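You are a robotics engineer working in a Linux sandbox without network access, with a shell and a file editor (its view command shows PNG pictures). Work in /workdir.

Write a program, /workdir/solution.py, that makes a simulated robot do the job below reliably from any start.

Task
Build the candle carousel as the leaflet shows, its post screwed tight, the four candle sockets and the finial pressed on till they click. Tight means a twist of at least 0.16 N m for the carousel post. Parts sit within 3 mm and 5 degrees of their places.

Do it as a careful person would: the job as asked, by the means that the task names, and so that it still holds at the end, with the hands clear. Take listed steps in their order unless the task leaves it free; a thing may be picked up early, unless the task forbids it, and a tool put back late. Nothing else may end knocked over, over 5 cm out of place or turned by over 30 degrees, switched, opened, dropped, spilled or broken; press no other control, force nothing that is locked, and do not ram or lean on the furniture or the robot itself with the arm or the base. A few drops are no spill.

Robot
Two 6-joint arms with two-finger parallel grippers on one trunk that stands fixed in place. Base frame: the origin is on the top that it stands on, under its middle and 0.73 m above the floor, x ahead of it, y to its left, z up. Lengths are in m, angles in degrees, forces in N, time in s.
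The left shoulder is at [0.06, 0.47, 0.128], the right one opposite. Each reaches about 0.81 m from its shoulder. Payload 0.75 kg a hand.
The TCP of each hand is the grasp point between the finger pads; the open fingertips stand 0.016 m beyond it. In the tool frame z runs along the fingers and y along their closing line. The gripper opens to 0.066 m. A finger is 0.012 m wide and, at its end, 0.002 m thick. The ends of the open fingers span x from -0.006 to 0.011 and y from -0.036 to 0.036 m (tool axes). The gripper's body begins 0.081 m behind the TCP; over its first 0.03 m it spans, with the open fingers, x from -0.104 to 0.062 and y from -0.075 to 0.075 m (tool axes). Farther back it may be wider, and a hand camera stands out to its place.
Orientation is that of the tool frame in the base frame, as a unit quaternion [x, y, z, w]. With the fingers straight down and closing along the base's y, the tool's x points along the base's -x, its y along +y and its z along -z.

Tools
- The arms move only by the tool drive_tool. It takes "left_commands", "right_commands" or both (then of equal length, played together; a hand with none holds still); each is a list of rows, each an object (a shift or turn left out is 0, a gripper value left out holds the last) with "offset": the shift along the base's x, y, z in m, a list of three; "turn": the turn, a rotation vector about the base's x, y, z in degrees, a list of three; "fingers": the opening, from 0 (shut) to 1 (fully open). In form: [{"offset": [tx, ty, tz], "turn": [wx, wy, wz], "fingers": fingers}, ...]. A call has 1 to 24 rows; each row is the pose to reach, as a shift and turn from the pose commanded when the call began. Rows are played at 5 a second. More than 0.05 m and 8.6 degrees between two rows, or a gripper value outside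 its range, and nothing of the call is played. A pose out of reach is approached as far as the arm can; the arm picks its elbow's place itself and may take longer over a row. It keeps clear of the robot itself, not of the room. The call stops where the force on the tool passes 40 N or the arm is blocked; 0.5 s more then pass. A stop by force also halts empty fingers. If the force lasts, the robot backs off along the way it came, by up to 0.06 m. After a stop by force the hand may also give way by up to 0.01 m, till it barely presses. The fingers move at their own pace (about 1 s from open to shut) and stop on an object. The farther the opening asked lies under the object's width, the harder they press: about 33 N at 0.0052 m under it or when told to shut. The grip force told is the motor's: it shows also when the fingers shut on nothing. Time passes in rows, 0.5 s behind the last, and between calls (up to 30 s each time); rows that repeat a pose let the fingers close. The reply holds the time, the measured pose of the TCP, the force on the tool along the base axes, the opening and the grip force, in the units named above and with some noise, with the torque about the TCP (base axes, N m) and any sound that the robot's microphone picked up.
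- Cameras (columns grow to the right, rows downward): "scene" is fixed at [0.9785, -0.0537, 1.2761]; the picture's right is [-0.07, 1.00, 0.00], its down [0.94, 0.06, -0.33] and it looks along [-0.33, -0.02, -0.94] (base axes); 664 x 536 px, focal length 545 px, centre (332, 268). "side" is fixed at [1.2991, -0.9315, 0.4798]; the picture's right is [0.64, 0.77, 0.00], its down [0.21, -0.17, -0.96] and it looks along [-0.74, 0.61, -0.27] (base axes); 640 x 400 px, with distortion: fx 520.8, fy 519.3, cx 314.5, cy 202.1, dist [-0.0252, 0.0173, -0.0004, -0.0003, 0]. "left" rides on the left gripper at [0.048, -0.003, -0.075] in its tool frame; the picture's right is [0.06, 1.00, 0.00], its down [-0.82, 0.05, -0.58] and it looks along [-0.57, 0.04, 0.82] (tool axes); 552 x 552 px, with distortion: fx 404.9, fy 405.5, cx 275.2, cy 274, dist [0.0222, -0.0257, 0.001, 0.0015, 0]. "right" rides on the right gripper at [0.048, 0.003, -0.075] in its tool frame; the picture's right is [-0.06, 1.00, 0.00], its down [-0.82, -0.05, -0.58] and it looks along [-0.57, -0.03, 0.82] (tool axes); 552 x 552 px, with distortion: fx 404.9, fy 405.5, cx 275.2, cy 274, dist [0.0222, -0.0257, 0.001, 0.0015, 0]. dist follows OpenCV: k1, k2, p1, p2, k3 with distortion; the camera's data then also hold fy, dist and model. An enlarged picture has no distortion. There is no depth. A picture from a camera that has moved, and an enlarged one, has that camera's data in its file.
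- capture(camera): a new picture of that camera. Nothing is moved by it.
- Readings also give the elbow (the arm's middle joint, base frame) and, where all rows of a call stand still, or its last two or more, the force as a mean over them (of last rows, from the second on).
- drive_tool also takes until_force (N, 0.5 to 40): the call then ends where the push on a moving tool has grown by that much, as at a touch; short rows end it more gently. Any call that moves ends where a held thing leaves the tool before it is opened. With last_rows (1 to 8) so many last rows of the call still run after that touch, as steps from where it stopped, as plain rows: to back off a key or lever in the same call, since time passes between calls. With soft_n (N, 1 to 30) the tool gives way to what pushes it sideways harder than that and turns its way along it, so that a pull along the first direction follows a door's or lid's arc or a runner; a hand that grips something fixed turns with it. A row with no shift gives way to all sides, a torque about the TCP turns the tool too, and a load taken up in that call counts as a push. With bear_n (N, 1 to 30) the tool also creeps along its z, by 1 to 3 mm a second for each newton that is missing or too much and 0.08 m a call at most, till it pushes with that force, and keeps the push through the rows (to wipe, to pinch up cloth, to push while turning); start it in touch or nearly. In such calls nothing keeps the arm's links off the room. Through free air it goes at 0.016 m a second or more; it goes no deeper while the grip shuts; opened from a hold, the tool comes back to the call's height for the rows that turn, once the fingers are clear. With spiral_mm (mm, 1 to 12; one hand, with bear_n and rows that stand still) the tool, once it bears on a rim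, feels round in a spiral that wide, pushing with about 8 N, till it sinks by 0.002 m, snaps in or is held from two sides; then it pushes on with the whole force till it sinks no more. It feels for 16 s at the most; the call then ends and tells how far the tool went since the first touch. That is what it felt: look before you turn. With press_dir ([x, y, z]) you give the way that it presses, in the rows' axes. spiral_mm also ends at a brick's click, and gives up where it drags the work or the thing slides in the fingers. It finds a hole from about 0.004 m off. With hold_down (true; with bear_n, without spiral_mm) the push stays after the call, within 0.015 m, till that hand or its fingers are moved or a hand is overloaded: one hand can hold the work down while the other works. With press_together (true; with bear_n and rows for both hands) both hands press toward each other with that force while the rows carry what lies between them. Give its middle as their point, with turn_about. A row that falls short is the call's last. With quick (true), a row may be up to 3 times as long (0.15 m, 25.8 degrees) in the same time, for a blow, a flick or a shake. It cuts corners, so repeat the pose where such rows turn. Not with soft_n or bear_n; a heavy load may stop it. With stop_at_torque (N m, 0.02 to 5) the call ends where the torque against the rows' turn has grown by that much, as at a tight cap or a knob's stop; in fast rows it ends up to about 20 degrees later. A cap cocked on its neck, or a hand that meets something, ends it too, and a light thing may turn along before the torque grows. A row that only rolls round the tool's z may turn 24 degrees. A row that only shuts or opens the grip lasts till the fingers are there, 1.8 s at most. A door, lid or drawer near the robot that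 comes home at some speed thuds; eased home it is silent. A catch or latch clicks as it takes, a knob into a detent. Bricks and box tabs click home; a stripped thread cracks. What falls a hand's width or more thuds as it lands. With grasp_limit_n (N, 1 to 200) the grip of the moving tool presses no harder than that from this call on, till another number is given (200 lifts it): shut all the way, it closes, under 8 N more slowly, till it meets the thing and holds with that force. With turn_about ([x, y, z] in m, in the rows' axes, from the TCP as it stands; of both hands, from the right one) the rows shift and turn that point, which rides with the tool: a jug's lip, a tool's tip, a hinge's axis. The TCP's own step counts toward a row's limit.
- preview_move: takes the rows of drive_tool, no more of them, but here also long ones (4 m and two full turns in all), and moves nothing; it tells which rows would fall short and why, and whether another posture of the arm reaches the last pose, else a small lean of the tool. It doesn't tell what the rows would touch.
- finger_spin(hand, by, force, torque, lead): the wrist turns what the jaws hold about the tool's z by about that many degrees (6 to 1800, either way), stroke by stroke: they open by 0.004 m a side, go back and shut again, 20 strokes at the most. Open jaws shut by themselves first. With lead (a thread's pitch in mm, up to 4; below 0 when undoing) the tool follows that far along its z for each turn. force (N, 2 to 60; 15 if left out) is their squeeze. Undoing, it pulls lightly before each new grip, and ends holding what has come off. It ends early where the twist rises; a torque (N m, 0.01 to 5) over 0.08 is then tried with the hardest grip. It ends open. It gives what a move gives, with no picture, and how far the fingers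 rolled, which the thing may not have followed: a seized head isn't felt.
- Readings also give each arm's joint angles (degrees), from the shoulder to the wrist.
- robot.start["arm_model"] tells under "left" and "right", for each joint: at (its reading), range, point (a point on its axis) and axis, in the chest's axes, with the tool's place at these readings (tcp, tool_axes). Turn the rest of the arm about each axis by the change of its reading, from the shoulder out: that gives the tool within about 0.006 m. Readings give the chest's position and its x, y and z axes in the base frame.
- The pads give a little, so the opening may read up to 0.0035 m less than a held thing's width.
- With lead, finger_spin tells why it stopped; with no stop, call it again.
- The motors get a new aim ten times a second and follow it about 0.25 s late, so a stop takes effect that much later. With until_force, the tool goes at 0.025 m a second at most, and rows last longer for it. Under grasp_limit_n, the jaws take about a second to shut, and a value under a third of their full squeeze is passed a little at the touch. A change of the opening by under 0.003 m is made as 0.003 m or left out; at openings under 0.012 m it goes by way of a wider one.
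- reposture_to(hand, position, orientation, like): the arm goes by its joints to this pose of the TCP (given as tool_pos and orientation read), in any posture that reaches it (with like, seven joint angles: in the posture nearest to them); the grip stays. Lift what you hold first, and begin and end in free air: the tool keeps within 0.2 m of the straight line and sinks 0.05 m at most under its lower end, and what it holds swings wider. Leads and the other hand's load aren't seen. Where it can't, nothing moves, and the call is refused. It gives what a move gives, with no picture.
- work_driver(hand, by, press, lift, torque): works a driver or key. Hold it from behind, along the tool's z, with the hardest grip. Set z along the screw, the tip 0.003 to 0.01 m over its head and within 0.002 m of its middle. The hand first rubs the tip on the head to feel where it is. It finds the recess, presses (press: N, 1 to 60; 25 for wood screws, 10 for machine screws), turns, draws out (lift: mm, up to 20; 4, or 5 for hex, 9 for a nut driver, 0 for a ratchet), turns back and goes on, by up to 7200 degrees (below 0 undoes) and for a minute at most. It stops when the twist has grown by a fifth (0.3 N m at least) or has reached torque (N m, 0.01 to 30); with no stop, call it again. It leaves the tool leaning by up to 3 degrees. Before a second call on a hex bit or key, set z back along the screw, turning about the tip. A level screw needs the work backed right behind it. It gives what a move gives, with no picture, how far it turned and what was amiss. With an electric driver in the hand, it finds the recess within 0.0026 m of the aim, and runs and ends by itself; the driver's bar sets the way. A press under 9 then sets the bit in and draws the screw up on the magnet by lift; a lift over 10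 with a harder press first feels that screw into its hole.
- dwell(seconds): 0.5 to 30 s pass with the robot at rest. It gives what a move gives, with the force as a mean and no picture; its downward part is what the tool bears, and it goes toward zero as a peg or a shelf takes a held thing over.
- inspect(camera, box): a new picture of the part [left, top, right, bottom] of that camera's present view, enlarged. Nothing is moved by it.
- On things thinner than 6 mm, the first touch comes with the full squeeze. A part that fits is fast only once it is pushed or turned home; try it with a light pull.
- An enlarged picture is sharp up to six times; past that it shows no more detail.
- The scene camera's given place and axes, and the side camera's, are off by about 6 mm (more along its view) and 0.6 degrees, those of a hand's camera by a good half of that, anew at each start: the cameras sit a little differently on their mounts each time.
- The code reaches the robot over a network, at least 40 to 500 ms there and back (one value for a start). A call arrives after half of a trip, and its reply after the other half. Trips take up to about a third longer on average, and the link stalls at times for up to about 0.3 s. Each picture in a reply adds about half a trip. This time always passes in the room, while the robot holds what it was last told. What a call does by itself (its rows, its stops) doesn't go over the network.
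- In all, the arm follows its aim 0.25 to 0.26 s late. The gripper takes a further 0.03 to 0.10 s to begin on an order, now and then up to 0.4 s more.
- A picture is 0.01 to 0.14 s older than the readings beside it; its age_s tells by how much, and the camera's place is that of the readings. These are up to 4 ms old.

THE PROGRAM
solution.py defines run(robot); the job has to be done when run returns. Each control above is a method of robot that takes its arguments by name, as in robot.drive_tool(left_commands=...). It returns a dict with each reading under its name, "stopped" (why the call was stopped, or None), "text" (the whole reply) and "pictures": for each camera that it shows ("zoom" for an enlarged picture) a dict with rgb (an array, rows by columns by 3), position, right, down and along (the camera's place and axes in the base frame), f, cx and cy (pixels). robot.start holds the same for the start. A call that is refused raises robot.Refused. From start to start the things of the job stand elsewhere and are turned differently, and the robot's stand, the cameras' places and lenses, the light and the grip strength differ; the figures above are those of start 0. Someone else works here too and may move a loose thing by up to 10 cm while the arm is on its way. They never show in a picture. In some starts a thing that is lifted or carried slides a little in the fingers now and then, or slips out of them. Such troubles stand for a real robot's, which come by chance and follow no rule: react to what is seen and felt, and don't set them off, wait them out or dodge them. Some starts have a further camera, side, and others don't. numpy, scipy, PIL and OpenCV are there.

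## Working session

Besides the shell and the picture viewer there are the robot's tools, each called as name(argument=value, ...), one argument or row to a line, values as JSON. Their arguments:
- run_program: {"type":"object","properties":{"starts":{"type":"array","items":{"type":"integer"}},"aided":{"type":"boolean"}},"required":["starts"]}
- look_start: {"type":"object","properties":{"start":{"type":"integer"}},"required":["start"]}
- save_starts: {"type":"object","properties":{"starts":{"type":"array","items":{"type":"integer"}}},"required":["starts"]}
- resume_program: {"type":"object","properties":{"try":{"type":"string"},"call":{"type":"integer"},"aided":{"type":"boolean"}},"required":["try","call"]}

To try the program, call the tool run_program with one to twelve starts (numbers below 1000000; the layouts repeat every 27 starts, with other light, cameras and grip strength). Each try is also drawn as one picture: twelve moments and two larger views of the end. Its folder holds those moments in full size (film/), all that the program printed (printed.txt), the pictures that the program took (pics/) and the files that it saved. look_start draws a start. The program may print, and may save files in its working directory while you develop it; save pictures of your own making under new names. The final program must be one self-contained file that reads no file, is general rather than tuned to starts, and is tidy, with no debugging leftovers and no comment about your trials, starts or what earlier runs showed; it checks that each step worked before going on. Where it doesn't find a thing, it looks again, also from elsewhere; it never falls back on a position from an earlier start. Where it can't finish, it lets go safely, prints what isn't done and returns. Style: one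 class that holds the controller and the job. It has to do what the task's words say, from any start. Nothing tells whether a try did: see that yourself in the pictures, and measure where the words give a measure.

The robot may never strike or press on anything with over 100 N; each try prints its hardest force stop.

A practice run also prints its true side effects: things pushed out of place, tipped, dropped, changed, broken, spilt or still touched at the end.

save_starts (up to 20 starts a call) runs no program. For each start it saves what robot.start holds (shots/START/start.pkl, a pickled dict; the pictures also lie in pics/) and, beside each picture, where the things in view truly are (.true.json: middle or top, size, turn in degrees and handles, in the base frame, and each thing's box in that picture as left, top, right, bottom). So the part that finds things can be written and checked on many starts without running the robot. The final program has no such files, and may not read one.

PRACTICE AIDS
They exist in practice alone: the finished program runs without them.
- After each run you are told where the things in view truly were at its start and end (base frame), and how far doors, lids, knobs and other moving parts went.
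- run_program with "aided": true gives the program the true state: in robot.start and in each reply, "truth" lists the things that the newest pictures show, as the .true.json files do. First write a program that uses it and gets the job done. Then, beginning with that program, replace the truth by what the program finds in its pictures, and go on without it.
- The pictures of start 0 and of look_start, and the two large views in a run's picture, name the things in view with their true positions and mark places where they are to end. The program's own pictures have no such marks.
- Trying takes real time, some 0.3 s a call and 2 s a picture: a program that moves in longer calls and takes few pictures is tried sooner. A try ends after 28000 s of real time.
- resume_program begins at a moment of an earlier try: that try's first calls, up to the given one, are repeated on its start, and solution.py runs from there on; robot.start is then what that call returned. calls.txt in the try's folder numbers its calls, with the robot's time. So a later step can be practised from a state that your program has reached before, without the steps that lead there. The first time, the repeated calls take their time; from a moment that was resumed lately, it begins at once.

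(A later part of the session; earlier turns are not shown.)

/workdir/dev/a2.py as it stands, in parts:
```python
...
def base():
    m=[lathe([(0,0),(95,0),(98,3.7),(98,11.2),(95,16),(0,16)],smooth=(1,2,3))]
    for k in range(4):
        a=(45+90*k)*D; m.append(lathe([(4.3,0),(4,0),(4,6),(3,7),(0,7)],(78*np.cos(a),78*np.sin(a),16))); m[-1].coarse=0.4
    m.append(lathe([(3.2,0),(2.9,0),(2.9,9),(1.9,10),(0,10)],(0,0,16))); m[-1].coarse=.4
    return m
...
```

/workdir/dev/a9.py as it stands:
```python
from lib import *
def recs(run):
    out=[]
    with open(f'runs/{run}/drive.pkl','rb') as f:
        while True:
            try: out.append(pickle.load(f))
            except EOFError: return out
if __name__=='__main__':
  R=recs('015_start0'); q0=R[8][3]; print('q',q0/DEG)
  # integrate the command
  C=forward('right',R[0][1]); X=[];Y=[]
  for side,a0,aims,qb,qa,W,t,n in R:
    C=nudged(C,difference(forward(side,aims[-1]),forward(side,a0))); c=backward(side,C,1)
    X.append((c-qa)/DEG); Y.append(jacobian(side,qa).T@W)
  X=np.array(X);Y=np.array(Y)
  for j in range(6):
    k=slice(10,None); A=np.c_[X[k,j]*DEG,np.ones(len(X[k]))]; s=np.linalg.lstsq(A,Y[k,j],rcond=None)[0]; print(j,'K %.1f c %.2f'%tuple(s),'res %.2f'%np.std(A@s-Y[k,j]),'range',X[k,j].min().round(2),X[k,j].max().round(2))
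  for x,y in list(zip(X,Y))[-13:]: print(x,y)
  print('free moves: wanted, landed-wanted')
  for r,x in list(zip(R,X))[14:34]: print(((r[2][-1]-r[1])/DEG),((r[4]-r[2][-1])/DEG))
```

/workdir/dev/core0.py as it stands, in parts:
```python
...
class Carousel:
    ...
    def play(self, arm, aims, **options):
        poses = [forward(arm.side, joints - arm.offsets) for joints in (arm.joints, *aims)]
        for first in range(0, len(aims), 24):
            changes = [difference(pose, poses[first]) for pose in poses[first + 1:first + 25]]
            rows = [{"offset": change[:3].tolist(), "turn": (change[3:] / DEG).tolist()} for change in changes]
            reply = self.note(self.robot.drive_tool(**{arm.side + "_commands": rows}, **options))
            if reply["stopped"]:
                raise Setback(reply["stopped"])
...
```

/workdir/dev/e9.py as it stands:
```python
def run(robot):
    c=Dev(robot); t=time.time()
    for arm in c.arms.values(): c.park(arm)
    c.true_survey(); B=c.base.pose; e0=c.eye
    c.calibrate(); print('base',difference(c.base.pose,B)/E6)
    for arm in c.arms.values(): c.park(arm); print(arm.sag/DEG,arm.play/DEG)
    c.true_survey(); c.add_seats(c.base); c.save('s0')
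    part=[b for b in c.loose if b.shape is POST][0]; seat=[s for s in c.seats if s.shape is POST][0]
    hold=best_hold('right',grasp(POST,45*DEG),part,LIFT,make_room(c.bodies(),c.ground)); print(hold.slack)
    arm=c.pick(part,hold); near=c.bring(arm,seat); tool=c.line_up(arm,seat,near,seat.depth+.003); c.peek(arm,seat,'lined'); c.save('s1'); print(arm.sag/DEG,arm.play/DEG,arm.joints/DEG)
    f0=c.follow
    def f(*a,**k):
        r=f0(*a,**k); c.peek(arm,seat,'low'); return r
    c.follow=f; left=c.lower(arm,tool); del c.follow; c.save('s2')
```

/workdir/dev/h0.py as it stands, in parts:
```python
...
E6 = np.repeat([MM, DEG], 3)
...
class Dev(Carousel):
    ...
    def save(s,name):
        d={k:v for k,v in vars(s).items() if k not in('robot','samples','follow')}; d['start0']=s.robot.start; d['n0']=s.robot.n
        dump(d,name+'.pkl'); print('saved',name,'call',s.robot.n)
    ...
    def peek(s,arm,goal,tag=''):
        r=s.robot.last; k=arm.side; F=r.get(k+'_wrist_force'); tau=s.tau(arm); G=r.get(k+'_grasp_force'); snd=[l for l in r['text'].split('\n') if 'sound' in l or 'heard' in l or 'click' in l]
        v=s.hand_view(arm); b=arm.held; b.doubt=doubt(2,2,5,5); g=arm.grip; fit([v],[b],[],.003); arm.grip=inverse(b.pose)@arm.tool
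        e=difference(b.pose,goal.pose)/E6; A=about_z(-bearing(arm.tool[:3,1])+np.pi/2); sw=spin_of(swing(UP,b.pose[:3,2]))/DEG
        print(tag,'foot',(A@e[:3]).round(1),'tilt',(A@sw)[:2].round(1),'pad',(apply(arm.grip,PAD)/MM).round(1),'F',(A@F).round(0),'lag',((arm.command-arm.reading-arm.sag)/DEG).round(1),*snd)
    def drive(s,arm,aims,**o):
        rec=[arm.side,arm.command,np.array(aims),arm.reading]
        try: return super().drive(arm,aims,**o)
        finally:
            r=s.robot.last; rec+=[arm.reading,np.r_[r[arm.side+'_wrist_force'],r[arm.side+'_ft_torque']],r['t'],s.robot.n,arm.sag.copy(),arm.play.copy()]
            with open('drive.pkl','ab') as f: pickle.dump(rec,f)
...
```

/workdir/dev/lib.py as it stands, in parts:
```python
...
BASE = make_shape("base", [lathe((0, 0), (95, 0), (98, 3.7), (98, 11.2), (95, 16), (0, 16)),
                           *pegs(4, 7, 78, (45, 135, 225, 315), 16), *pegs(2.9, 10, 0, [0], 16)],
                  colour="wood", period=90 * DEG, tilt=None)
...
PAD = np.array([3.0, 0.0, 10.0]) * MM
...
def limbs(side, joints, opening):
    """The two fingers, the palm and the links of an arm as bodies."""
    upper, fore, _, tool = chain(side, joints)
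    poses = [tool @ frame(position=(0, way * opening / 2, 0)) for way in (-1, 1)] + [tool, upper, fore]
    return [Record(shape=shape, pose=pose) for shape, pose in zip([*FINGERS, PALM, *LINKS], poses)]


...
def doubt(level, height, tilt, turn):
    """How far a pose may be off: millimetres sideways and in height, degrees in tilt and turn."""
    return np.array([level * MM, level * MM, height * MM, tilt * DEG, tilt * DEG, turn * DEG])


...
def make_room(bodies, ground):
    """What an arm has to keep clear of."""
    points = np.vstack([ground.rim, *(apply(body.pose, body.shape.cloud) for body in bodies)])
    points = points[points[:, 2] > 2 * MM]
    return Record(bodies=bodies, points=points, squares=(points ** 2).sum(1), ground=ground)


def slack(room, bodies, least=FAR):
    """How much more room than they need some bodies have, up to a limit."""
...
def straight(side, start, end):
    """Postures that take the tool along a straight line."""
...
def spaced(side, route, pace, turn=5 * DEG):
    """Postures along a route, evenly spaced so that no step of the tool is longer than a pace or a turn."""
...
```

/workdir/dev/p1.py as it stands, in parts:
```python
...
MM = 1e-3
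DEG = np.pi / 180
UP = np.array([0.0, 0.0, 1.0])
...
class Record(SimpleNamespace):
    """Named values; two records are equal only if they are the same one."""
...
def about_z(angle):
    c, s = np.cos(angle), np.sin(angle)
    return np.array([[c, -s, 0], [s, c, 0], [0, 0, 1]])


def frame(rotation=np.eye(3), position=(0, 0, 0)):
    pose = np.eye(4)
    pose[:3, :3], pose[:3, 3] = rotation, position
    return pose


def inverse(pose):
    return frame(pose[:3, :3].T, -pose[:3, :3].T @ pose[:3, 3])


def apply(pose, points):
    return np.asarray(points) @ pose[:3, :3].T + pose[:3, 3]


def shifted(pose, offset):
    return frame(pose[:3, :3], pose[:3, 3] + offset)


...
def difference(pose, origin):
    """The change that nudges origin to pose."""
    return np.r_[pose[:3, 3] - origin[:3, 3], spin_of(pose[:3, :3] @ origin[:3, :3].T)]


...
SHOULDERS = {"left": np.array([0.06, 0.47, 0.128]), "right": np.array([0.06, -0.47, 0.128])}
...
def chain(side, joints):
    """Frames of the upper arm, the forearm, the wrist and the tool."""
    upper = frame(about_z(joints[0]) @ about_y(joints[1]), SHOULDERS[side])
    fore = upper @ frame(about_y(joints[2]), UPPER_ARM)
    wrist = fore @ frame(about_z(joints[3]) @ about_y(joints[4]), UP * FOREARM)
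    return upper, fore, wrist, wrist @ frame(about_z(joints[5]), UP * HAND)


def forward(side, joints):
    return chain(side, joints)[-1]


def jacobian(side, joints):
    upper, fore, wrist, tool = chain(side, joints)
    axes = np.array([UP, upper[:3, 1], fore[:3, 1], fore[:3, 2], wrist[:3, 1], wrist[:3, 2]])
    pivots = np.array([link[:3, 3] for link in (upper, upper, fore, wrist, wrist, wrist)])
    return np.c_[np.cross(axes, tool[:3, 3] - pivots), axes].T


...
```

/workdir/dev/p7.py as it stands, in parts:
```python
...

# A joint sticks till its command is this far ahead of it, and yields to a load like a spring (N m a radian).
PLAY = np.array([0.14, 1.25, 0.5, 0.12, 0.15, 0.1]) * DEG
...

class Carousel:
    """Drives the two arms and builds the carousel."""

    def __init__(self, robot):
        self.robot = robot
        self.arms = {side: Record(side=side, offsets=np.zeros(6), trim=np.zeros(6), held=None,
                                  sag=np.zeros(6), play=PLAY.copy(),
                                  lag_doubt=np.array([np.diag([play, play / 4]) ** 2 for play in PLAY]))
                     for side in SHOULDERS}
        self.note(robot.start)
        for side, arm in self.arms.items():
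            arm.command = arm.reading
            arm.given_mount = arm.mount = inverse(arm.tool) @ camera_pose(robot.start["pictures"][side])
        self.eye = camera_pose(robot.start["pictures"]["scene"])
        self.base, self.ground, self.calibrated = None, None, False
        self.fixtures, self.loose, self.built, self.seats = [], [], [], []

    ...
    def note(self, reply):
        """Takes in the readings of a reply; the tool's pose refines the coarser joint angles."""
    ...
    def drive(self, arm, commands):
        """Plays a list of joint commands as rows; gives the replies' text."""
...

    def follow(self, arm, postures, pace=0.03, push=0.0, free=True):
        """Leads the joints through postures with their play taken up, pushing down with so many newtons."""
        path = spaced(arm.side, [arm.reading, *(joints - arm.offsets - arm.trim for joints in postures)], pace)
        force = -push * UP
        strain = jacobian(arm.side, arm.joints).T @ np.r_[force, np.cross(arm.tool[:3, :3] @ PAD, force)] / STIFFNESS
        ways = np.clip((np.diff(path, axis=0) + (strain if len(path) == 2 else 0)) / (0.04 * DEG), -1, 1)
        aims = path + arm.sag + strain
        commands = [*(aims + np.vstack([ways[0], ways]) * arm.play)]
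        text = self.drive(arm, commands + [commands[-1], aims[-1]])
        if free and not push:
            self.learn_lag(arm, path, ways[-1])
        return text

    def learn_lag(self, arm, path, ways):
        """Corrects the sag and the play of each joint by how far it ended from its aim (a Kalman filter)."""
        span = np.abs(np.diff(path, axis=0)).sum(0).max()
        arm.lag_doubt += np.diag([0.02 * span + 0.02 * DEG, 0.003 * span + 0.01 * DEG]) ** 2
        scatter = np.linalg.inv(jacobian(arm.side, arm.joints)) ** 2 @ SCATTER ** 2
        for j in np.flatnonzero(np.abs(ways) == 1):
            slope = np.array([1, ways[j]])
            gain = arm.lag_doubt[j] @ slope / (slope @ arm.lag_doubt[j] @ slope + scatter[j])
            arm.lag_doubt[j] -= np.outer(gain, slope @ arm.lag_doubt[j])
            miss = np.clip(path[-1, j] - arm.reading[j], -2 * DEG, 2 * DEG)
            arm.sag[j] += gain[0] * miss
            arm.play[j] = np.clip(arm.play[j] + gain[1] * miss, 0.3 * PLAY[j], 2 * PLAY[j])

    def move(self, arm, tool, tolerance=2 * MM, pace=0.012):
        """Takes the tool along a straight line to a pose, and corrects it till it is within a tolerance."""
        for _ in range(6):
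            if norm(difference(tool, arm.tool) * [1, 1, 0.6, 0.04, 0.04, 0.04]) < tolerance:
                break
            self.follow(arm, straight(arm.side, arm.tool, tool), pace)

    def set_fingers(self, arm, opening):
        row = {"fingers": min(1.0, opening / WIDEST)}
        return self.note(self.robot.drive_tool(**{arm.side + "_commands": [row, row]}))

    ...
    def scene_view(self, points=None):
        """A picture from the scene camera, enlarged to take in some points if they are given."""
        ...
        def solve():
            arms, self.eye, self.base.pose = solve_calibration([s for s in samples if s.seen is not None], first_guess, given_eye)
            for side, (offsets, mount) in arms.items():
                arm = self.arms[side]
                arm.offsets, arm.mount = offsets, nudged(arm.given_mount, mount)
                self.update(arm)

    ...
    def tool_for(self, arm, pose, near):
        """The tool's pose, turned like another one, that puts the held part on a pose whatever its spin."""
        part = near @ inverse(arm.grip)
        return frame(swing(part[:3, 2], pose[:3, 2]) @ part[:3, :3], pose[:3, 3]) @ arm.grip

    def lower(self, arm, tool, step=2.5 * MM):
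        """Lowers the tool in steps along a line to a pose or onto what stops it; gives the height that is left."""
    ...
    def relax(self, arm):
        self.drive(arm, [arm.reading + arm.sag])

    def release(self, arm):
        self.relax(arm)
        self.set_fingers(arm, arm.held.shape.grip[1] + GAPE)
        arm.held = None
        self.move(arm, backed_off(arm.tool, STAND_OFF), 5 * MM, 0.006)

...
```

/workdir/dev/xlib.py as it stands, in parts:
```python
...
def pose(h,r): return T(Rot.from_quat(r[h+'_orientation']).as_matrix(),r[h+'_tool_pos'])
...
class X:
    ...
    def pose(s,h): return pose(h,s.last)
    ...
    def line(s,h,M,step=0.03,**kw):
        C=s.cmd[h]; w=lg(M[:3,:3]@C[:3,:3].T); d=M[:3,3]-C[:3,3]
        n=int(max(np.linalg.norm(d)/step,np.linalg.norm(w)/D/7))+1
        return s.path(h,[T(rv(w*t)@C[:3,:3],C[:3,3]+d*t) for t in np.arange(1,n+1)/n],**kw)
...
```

```bash
cd /workdir/dev; python - <<'E'
s=open('p7.py').read()
a=s.index('# A joint sticks'); b=s.index('class Carousel')
s=s[:a]+'''# A joint lags behind its command by a sag under its load and, against its motion, by a play due to friction.
# The lag is linear in 30 numbers that are learned on the way: see lag_terms.
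STIFFNESS = np.array([120, 190, 220, 65, 60, 14.4])
LAG = np.r_[np.zeros(12), -0.5 / STIFFNESS, np.array([0.15, 0.7, 0.45, 0.13, 0.17, 0.08, 0, 0.08, 0.02, 0, 0, 0]) * DEG]
LAG_SPREAD = np.r_[doubt(3, 8, 1, 1), np.full(6, 0.05 * DEG), 0.4 / STIFFNESS,
                   np.array([0.05, 0.3, 0.2, 0.04, 0.05, 0.03, 0, 0.04, 0.02, 0, 0, 0]) * DEG]
LAG_DRIFT = np.r_[np.zeros(6), np.full(6, 0.015 * DEG), np.zeros(18)]
SCATTER = doubt(0.5, 0.5, 0.13, 0.13)


def torques(slopes, lever, weight):
    """The joint torques of a weight that hangs on a lever from the tool."""
    return slopes.T @ np.r_[-weight * UP, np.cross(lever, -weight * UP)]


def lag_terms(side, joints, ways, push=0.0):
    """The terms of the joints' lag: the first command's offset, a bias, the sag, and the play with and without load."""
    upper, fore, _, tool = chain(side, joints)
    slopes = jacobian(side, joints)
    load = sum(torques(slopes, apply(link, centre) - tool[:3, 3], weight) * (np.arange(6) < count)
               for link, centre, weight, count in ((upper, (0.02, 0, 0.2), 8, 2), (fore, (0, 0, 0.17), 7.5, 3),
                                                   (tool, (-0.012, 0, -0.11), 9, 6)))
    back = np.linalg.inv(slopes)
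    borne = np.abs(load - torques(slopes, np.zeros(3), push))
    return np.c_[back[:, :3], back[:, 3:] @ tool[:3, :3], np.eye(6), np.diag(load), np.diag(ways), np.diag(ways * borne)]


'''+s[b:]
a=s.index('        self.arms = {side'); b=s.index('        self.note(robot.start)')
s=s[:a]+'''        self.arms = {side: Record(side=side, offsets=np.zeros(6), trim=np.zeros(6), held=None,
                                  lag=LAG, lag_doubt=np.diag(LAG_SPREAD ** 2)) for side in SHOULDERS}
'''+s[b:]
s=s.replace('''                arm.command = arm.reading
                raise''','''                known = np.arange(len(LAG)) >= 6
                arm.command, arm.lag = arm.reading, arm.lag * known
                arm.lag_doubt = arm.lag_doubt * np.outer(known, known) + np.diag(np.r_[(LAG_SPREAD[:6] / 3) ** 2, 0 * LAG[6:]])
                raise''')
a=s.index('    def follow('); b=s.index('    def move(')
s=s[:a]+'''    def follow(self, arm, postures, pace=0.03, push=0.0, free=True):
        """Leads the joints through postures, ahead by their lag, and pushes down with so many newtons."""
        path = spaced(arm.side, [arm.reading, *(joints - arm.offsets - arm.trim for joints in postures)], pace)
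        strains = [torques(jacobian(arm.side, joints), forward(arm.side, joints)[:3, :3] @ PAD, push) / STIFFNESS
                   for joints in path]
        ways = np.clip((np.diff(path, axis=0) + (strains[-1] if len(path) == 2 else 0)) / (0.04 * DEG), -1, 1)
        commands = [joints + strain + lag_terms(arm.side, joints, way, push) @ arm.lag
                    for joints, strain, way in zip(path, strains, [ways[0], *ways])]
        rest = path[-1] + strains[-1] + lag_terms(arm.side, path[-1], np.zeros(6)) @ arm.lag
        before = arm.reading
        text = self.drive(arm, commands + [commands[-1], rest])
        if free and not push:
            self.learn_lag(arm, path[-1], ways[-1] * (np.abs(ways[-1]) == 1) * (np.abs(path[-1] - before) > 0.1 * DEG))
        return text

    def learn_lag(self, arm, aim, ways):
        """Corrects the lag by how far the joints that moved ended from their aim (a Kalman filter)."""
        moved = ways != 0
        terms, back = lag_terms(arm.side, aim, ways)[moved], np.linalg.inv(jacobian(arm.side, aim))[moved]
        miss = (aim - arm.reading)[moved]
        arm.lag_doubt = arm.lag_doubt + np.diag(LAG_DRIFT ** 2)
        expected = terms @ arm.lag_doubt @ terms.T + back * SCATTER ** 2 @ back.T + np.eye(len(miss)) * (0.05 * DEG) ** 2
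        surprise = miss @ np.linalg.solve(expected, miss)
        gain = arm.lag_doubt @ terms.T @ np.linalg.inv(expected) / max(1.0, surprise / 20)
        arm.lag = arm.lag + gain @ miss
        arm.lag_doubt = arm.lag_doubt - gain @ terms @ arm.lag_doubt

'''+s[b:]
s=s.replace("self.drive(arm, [arm.reading + arm.sag])","self.drive(arm, [arm.reading + lag_terms(arm.side, arm.reading, np.zeros(6)) @ arm.lag])")
s=s.replace("    def release(self, arm):",'''    def orbit(self, arm, hub, tool, start, end, push=0.0, sink=0.0):
        """Swings the tool, given by its pose at angle 0, round the axis of a hub from one angle to another."""
        angles = np.linspace(start, end, int(abs(end - start) / (4 * DEG)) + 2)
        poses = [hub @ frame(about_z(angle), -UP * sink * (angle - start)) @ inverse(hub) @ tool for angle in angles]
        return self.follow(arm, [straight(arm.side, pose, pose)[0] for pose in poses], 0.01, push, free=not arm.held)

    def release(self, arm):''')
open('p7.py','w').write(s)
s=open('h0.py').read()
s=s.replace("arm.sag.copy(),arm.play.copy()]","arm.lag]").replace("((arm.command-arm.reading-arm.sag)/DEG).round(1)","s.strain(arm).round(1)")
s+='''    def strain(s,arm): return (arm.command-arm.reading-lag_terms(arm.side,arm.reading,np.zeros(6))@arm.lag)/DEG
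    def follow(s,arm,postures,*a,**k):
        t=super().follow(arm,postures,*a,**k); e=difference(arm.tool,forward(arm.side,postures[-1]))/E6
        with open('land.txt','a') as f: print(s.robot.n,arm.side[0],len(postures),e.round(1),file=f)
        return t
'''
open('h0.py','w').write(s)
s=open('e9.py').read()
s=s.replace("print(arm.sag/DEG,arm.play/DEG)","print((arm.lag[:6]/E6).round(1),arm.lag[12:18]*STIFFNESS,arm.lag[18:27]/DEG)").replace("; print(arm.sag/DEG,arm.play/DEG,arm.joints/DEG)","")
s=s[:s.index("    f0=c.follow")]+'''    c.lower(arm,tool); c.peek(arm,seat,'low'); c.save('s2')
    tool=c.tool_for(arm,shifted(seat.pose,UP*(arm.held.pose[2,3]-seat.pose[2,3])),arm.tool); part=arm.held; a=0
    for n in range(3):
        for k in range(2 if n==0 else 4):
            c.orbit(arm,seat.pose,tool,a*DEG,(a-20)*DEG,push=3); a-=20; c.peek(arm,seat,'a%d'%a)
        c.scene_view(apply(c.base.pose,BASE.cloud)); print([(t['name'][9:],t['centre'],t['yaw']) for t in c.robot.pic['truth'] if t['name'][9:] in('base','post')])
        if n==2: break
        c.relax(arm); c.set_fingers(arm,.016); arm.held=None; c.orbit(arm,seat.pose,tool,a*DEG,40*DEG); a=40; T=seat.pose@frame(about_z(a*DEG))@inverse(seat.pose)@tool
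        print('back',difference(arm.tool,T)/E6); c.move(arm,T,.8*MM); c.set_fingers(arm,0); arm.held=part; arm.grip=inverse(part.pose)@arm.tool
    c.save('s3')
'''
open('e9.py','w').write(s)
E
./mk e9.py
```

```text
(no output)
```

run_program(
  starts=[0],
  aided=true,
)

```text
start 0: the program crashed; ended at 199 s after 83 calls; force stops 0; side effects: cc post is still touched; picture: runs/017_start0/film.png
truly, at the start (base frame, m): carousel base middle [0.464, 0.068, 0.013], turned -160.0 degrees; carousel candle middle [0.65, -0.318, 0.04], turned 94.0 degrees; carousel candle middle [0.606, -0.321, 0.04], turned 94.0 degrees; carousel candle middle [0.562, -0.324, 0.04], turned 94.0 degrees; carousel candle middle [0.518, -0.328, 0.04], turned 94.0 degrees; carousel turntable middle [0.636, 0.344, 0.066], turned 160.0 degrees; choir figure middle [0.479, -0.292, 0.031], turned -136.0 degrees; choir figure middle [0.402, -0.257, 0.031], turned -53.0 degrees; choir figure middle [0.589, -0.202, 0.031], turned 136.0 degrees; carousel fan wheel middle [0.378, 0.449, 0.023], turned 43.0 degrees; carousel post middle [0.412, -0.17, 0.086], turned 94.0 degrees; candle socket middle [0.542, -0.277, 0.023], turned 105.0 degrees; candle socket middle [0.641, -0.185, 0.023], turned -88.0 degrees; candle socket middle [0.491, -0.096, 0.013], turned -1.0 degrees; candle socket middle [0.516, -0.178, 0.023], turned 62.0 degrees; carousel finial middle [0.642, 0.475, 0.008], turned 36.0 degrees
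truly, at the end (base frame, m): carousel base middle [0.47, 0.06, 0.013], turned -167.0 degrees; carousel candle middle [0.65, -0.318, 0.04], turned 94.0 degrees; carousel candle middle [0.606, -0.321, 0.04], turned 94.0 degrees; carousel candle middle [0.562, -0.324, 0.04], turned 94.0 degrees; carousel candle middle [0.518, -0.328, 0.04], turned 94.0 degrees; carousel turntable middle [0.636, 0.344, 0.066], turned 160.0 degrees; choir figure middle [0.479, -0.292, 0.031], turned -136.0 degrees; choir figure middle [0.402, -0.257, 0.031], turned -53.0 degrees; choir figure middle [0.589, -0.202, 0.031], turned 136.0 degrees; carousel fan wheel middle [0.378, 0.449, 0.023], turned 43.0 degrees; carousel post middle [0.47, 0.06, 0.096], turned -46.0 degrees; candle socket middle [0.542, -0.277, 0.023], turned 105.0 degrees; candle socket middle [0.641, -0.185, 0.023], turned -88.0 degrees; candle socket middle [0.491, -0.096, 0.013], turned -1.0 degrees; candle socket middle [0.516, -0.178, 0.023], turned 62.0 degrees; carousel finial middle [0.642, 0.475, 0.008], turned 36.0 degrees
-0.02]
[-0.  -0.  -7.4 -0.8  0.8  0.1] [-0.5  -0.53 -0.51 -0.58 -0.24 -0.07] [0.16 0.93 0.59 0.12 0.13 0.09 0.   0.04 0.02]
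[-0.8 -0.  -6.5 -0.5  0.9 -0. ] [-0.5  -0.48 -0.42 -0.63 -0.41 -0.18] [0.19 0.83 0.35 0.13 0.15 0.09 0.   0.04 0.02]
saved s0 call 52
0.004
m1 tool [-0.   0.  -0.4 -0.  -0.  -0. ] post [ 0.4 -0.6  0.3 -0.5 -0.7  0. ] 0.93
m2 tool [ 0.  -0.   0.2  0.   0.   0. ] post [-0.   0.  -0.1 -0.1 -0.3  0. ] 0.96
m3 tool [ 0.1 -0.3 -0.4 -0.  -0.   0. ] post [-0.3  0.6  0.7  0.3  0.   0. ] 0.90
m4 tool [ 0.1 -0.1  0.7  0.2  0.1 -0. ] post [ 0.1  0.   0.8  0.7 -0.6  0. ] 0.80 base [ 0.   0.  -0.   0.   0.1 -0. ] 0.85
m5 tool [ 0.   0.1  0.  -0.  -0.1  0.1] post [ 0.   0.   0.1 -0.1  0.  -0. ] 0.75 base [ 0.  0.  0.  0.  0. -0.] 0.87
lined foot [ 0.5 -0.1 12.2] tilt [0.1 1. ] pad [-0.9  0.5 44.3] F [-0. -0. -1.] lag [-0.  -0.  -0.   0.1  0.1 -0. ]
saved s1 call 74
low foot [ 1.2 -0.6  4. ] tilt [-0.2 -1.2] pad [ 0.3  0.4 44. ] F [-1. -1. -0.] lag [ 0.   0.5  0.   0.4  0.5 -0.2]
saved s2 call 80
a-20 foot [0.2 0.4 3.4] tilt [0.1 0.8] pad [-0.6  0.5 44.1] F [2. 2. 2.] lag [ 0.   0.6  0.3 -0.   0.4  0.7]
Traceback (most recent call last):
  File "solution.py", line 1460, in run
    c.orbit(arm,seat.pose,tool,a*DEG,(a-20)*DEG,push=3); a-=20; c.peek(arm,seat,'a%d'%a)
    ~~~~~~~^^^^^^^^^^^^^^^^^^^^^^^^^^^^^^^^^^^^^^^^^^^^
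  File "solution.py", line 1310, in orbit
    return self.follow(arm, [straight(arm.side, pose, pose)[0] for pose in poses], 0.01, push, free=not arm.held)
           ~~~~~~~~~~~^^^^^^^^^^^^^^^^^^^^^^^^^^^^^^^^^^^^^^^^^^^^^^^^^^^^^^^^^^^^^^^^^^^^^^^^^^^^^^^^^^^^^^^^^^^
  File "solution.py", line 1443, in follow
    t=super().follow(arm,postures,*a,**k); e=difference(arm.tool,forward(arm.side,postures[-1]))/E6
  File "solution.py", line 1125, in follow
    text = self.drive(arm, commands + [commands[-1], rest])
  File "solution.py", line 1435, in drive
    try: return super().drive(arm,aims,**o)
                ~~~~~~~~~~~~~^^^^^^^^^^^^^^
  File "solution.py", line 1111, in drive
    raise Setback(f"the {arm.side} arm was stopped: {reply['stopped']}")
<run_path>.Setback: the right arm was stopped: stopped in row 6 (right hand): the arm was blocked (upper arm on something outside); the commanded pose is now the measured one
```

```bash
cd /workdir/dev; cat > t1.py <<'E'
from a9 import *
S=load('runs/017_start0/s2.pkl'); a=S['arms']['right']; R=recs('017_start0'); room=make_room(S['fixtures'],S['ground']); print(S['fixtures'][0].pose)
for q in (R[-2][4],R[-1][4],R[-1][2][5]):
    j=q+a.offsets+a.trim; L=limbs('right',j,.008); print(j/DEG,[[round(slack(room,[Record(shape=Record(blocks=[b],margin=0),pose=l.pose)])*1e3,1) for b in l.shape.blocks] for l in L[2:]])
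E
python t1.py; cat runs/017_start0/land.txt | awk 'NR%2==0' | cut -c1-60
```

```text
[[ 1.   -0.    0.    0.28]
 [ 0.    1.    0.   -0.06]
 [ 0.    0.    1.    0.  ]
 [ 0.    0.    0.    1.  ]]
[ 59.32  45.46  59.5  -32.31  40.69  49.49] [[40.0, 40.0, 40.0, 40.0], [np.float64(37.7), np.float64(20.8)], [np.float64(29.9), 40.0]]
[ 61.12  50.07  50.68 -37.58  52.96  61.98] [[40.0, 40.0, 40.0, 40.0], [np.float64(23.1), np.float64(11.4)], [np.float64(21.9), 40.0]]
[ 62.88  55.25  40.83 -38.33  61.09  67.36] [[40.0, 40.0, 40.0, 40.0], [np.float64(10.8), np.float64(0.6)], [np.float64(13.1), 40.0]]
2 r 2 [ 0.9 -1.2  6.4 -1.1 -0.4  0.1]
8 l 3 [ 0.6 -1.  -0.   0.3 -0.1 -0.2]
13 l 3 [-0.2  1.3  3.9 -0.6  0.2  0.1]
18 l 3 [-0.9  1.5  0.7  0.1 -0.1  0. ]
22 l 3 [ 1.6  1.3  1.3 -0.1 -0.2  0.1]
27 l 3 [-0.2  0.5  1.8  0.2 -0.1 -0. ]
31 r 3 [-0.8  0.6 -2.7 -0.5 -0.4 -0.1]
36 r 3 [ 0.1  0.7  8.6  0.2 -0.9  0.1]
40 r 3 [ 1.3 -0.1 -5.5 -0.3  0.2 -0.1]
45 r 3 [ 0.   0.3 -0.8 -0.1 -0.  -0. ]
51 r 3 [ 1.   1.   1.6 -0.1 -0.3  0. ]
57 r 3 [-0.5 -0.5 -4.4 -0.2  0.6 -0.2]
59 r 1 [ 0.  -0.4 -0.1  0.   0.  -0. ]
63 r 4 [ 0.5  0.1 -0.7 -0.1 -0.1 -0.2]
67 r 2 [ 0.2 -0.7 -0.3 -0.2  0.1 -0.3]
71 r 1 [ 0.2  0.1 -0.4  0.  -0.1  0. ]
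76 r 1 [-0.4 -0.1 -1.1 -0.1  0.1  0.3]
78 r 1 [ 0.3  0.4  2.5  0.2 -0.1  0.2]
81 r 7 [-0.3  0.4 -0.5 -0.3 -0.1  0.5]
```

```bash
cd /workdir; ls; ls dev; wc -l dev/p*.py dev/h0.py
```

```text
dev
pics
runs
shots
solution.py
start0
a1.py
a10.py
a11.py
a2.py
a3.py
a4.py
a5.py
a6.py
a7.py
a8.py
a9.py
core0.py
dbg.py
e1.py
e2.py
e3.py
e4.py
e5.py
e6.py
e7.py
e8.py
e9.py
h0.py
lib.py
mk
mont.py
p1.py
p2.py
p3.py
p4.py
p5.py
p6.py
p7.py
runs
shots
showlog.py
t1.py
t_plan.py
t_spot.py
vis.py
vm.py
xlib.py
  304 dev/p1.py
   88 dev/p2.py
  157 dev/p3.py
  233 dev/p4.py
  147 dev/p5.py
  103 dev/p6.py
  326 dev/p7.py
   87 dev/h0.py
 1445 total
```

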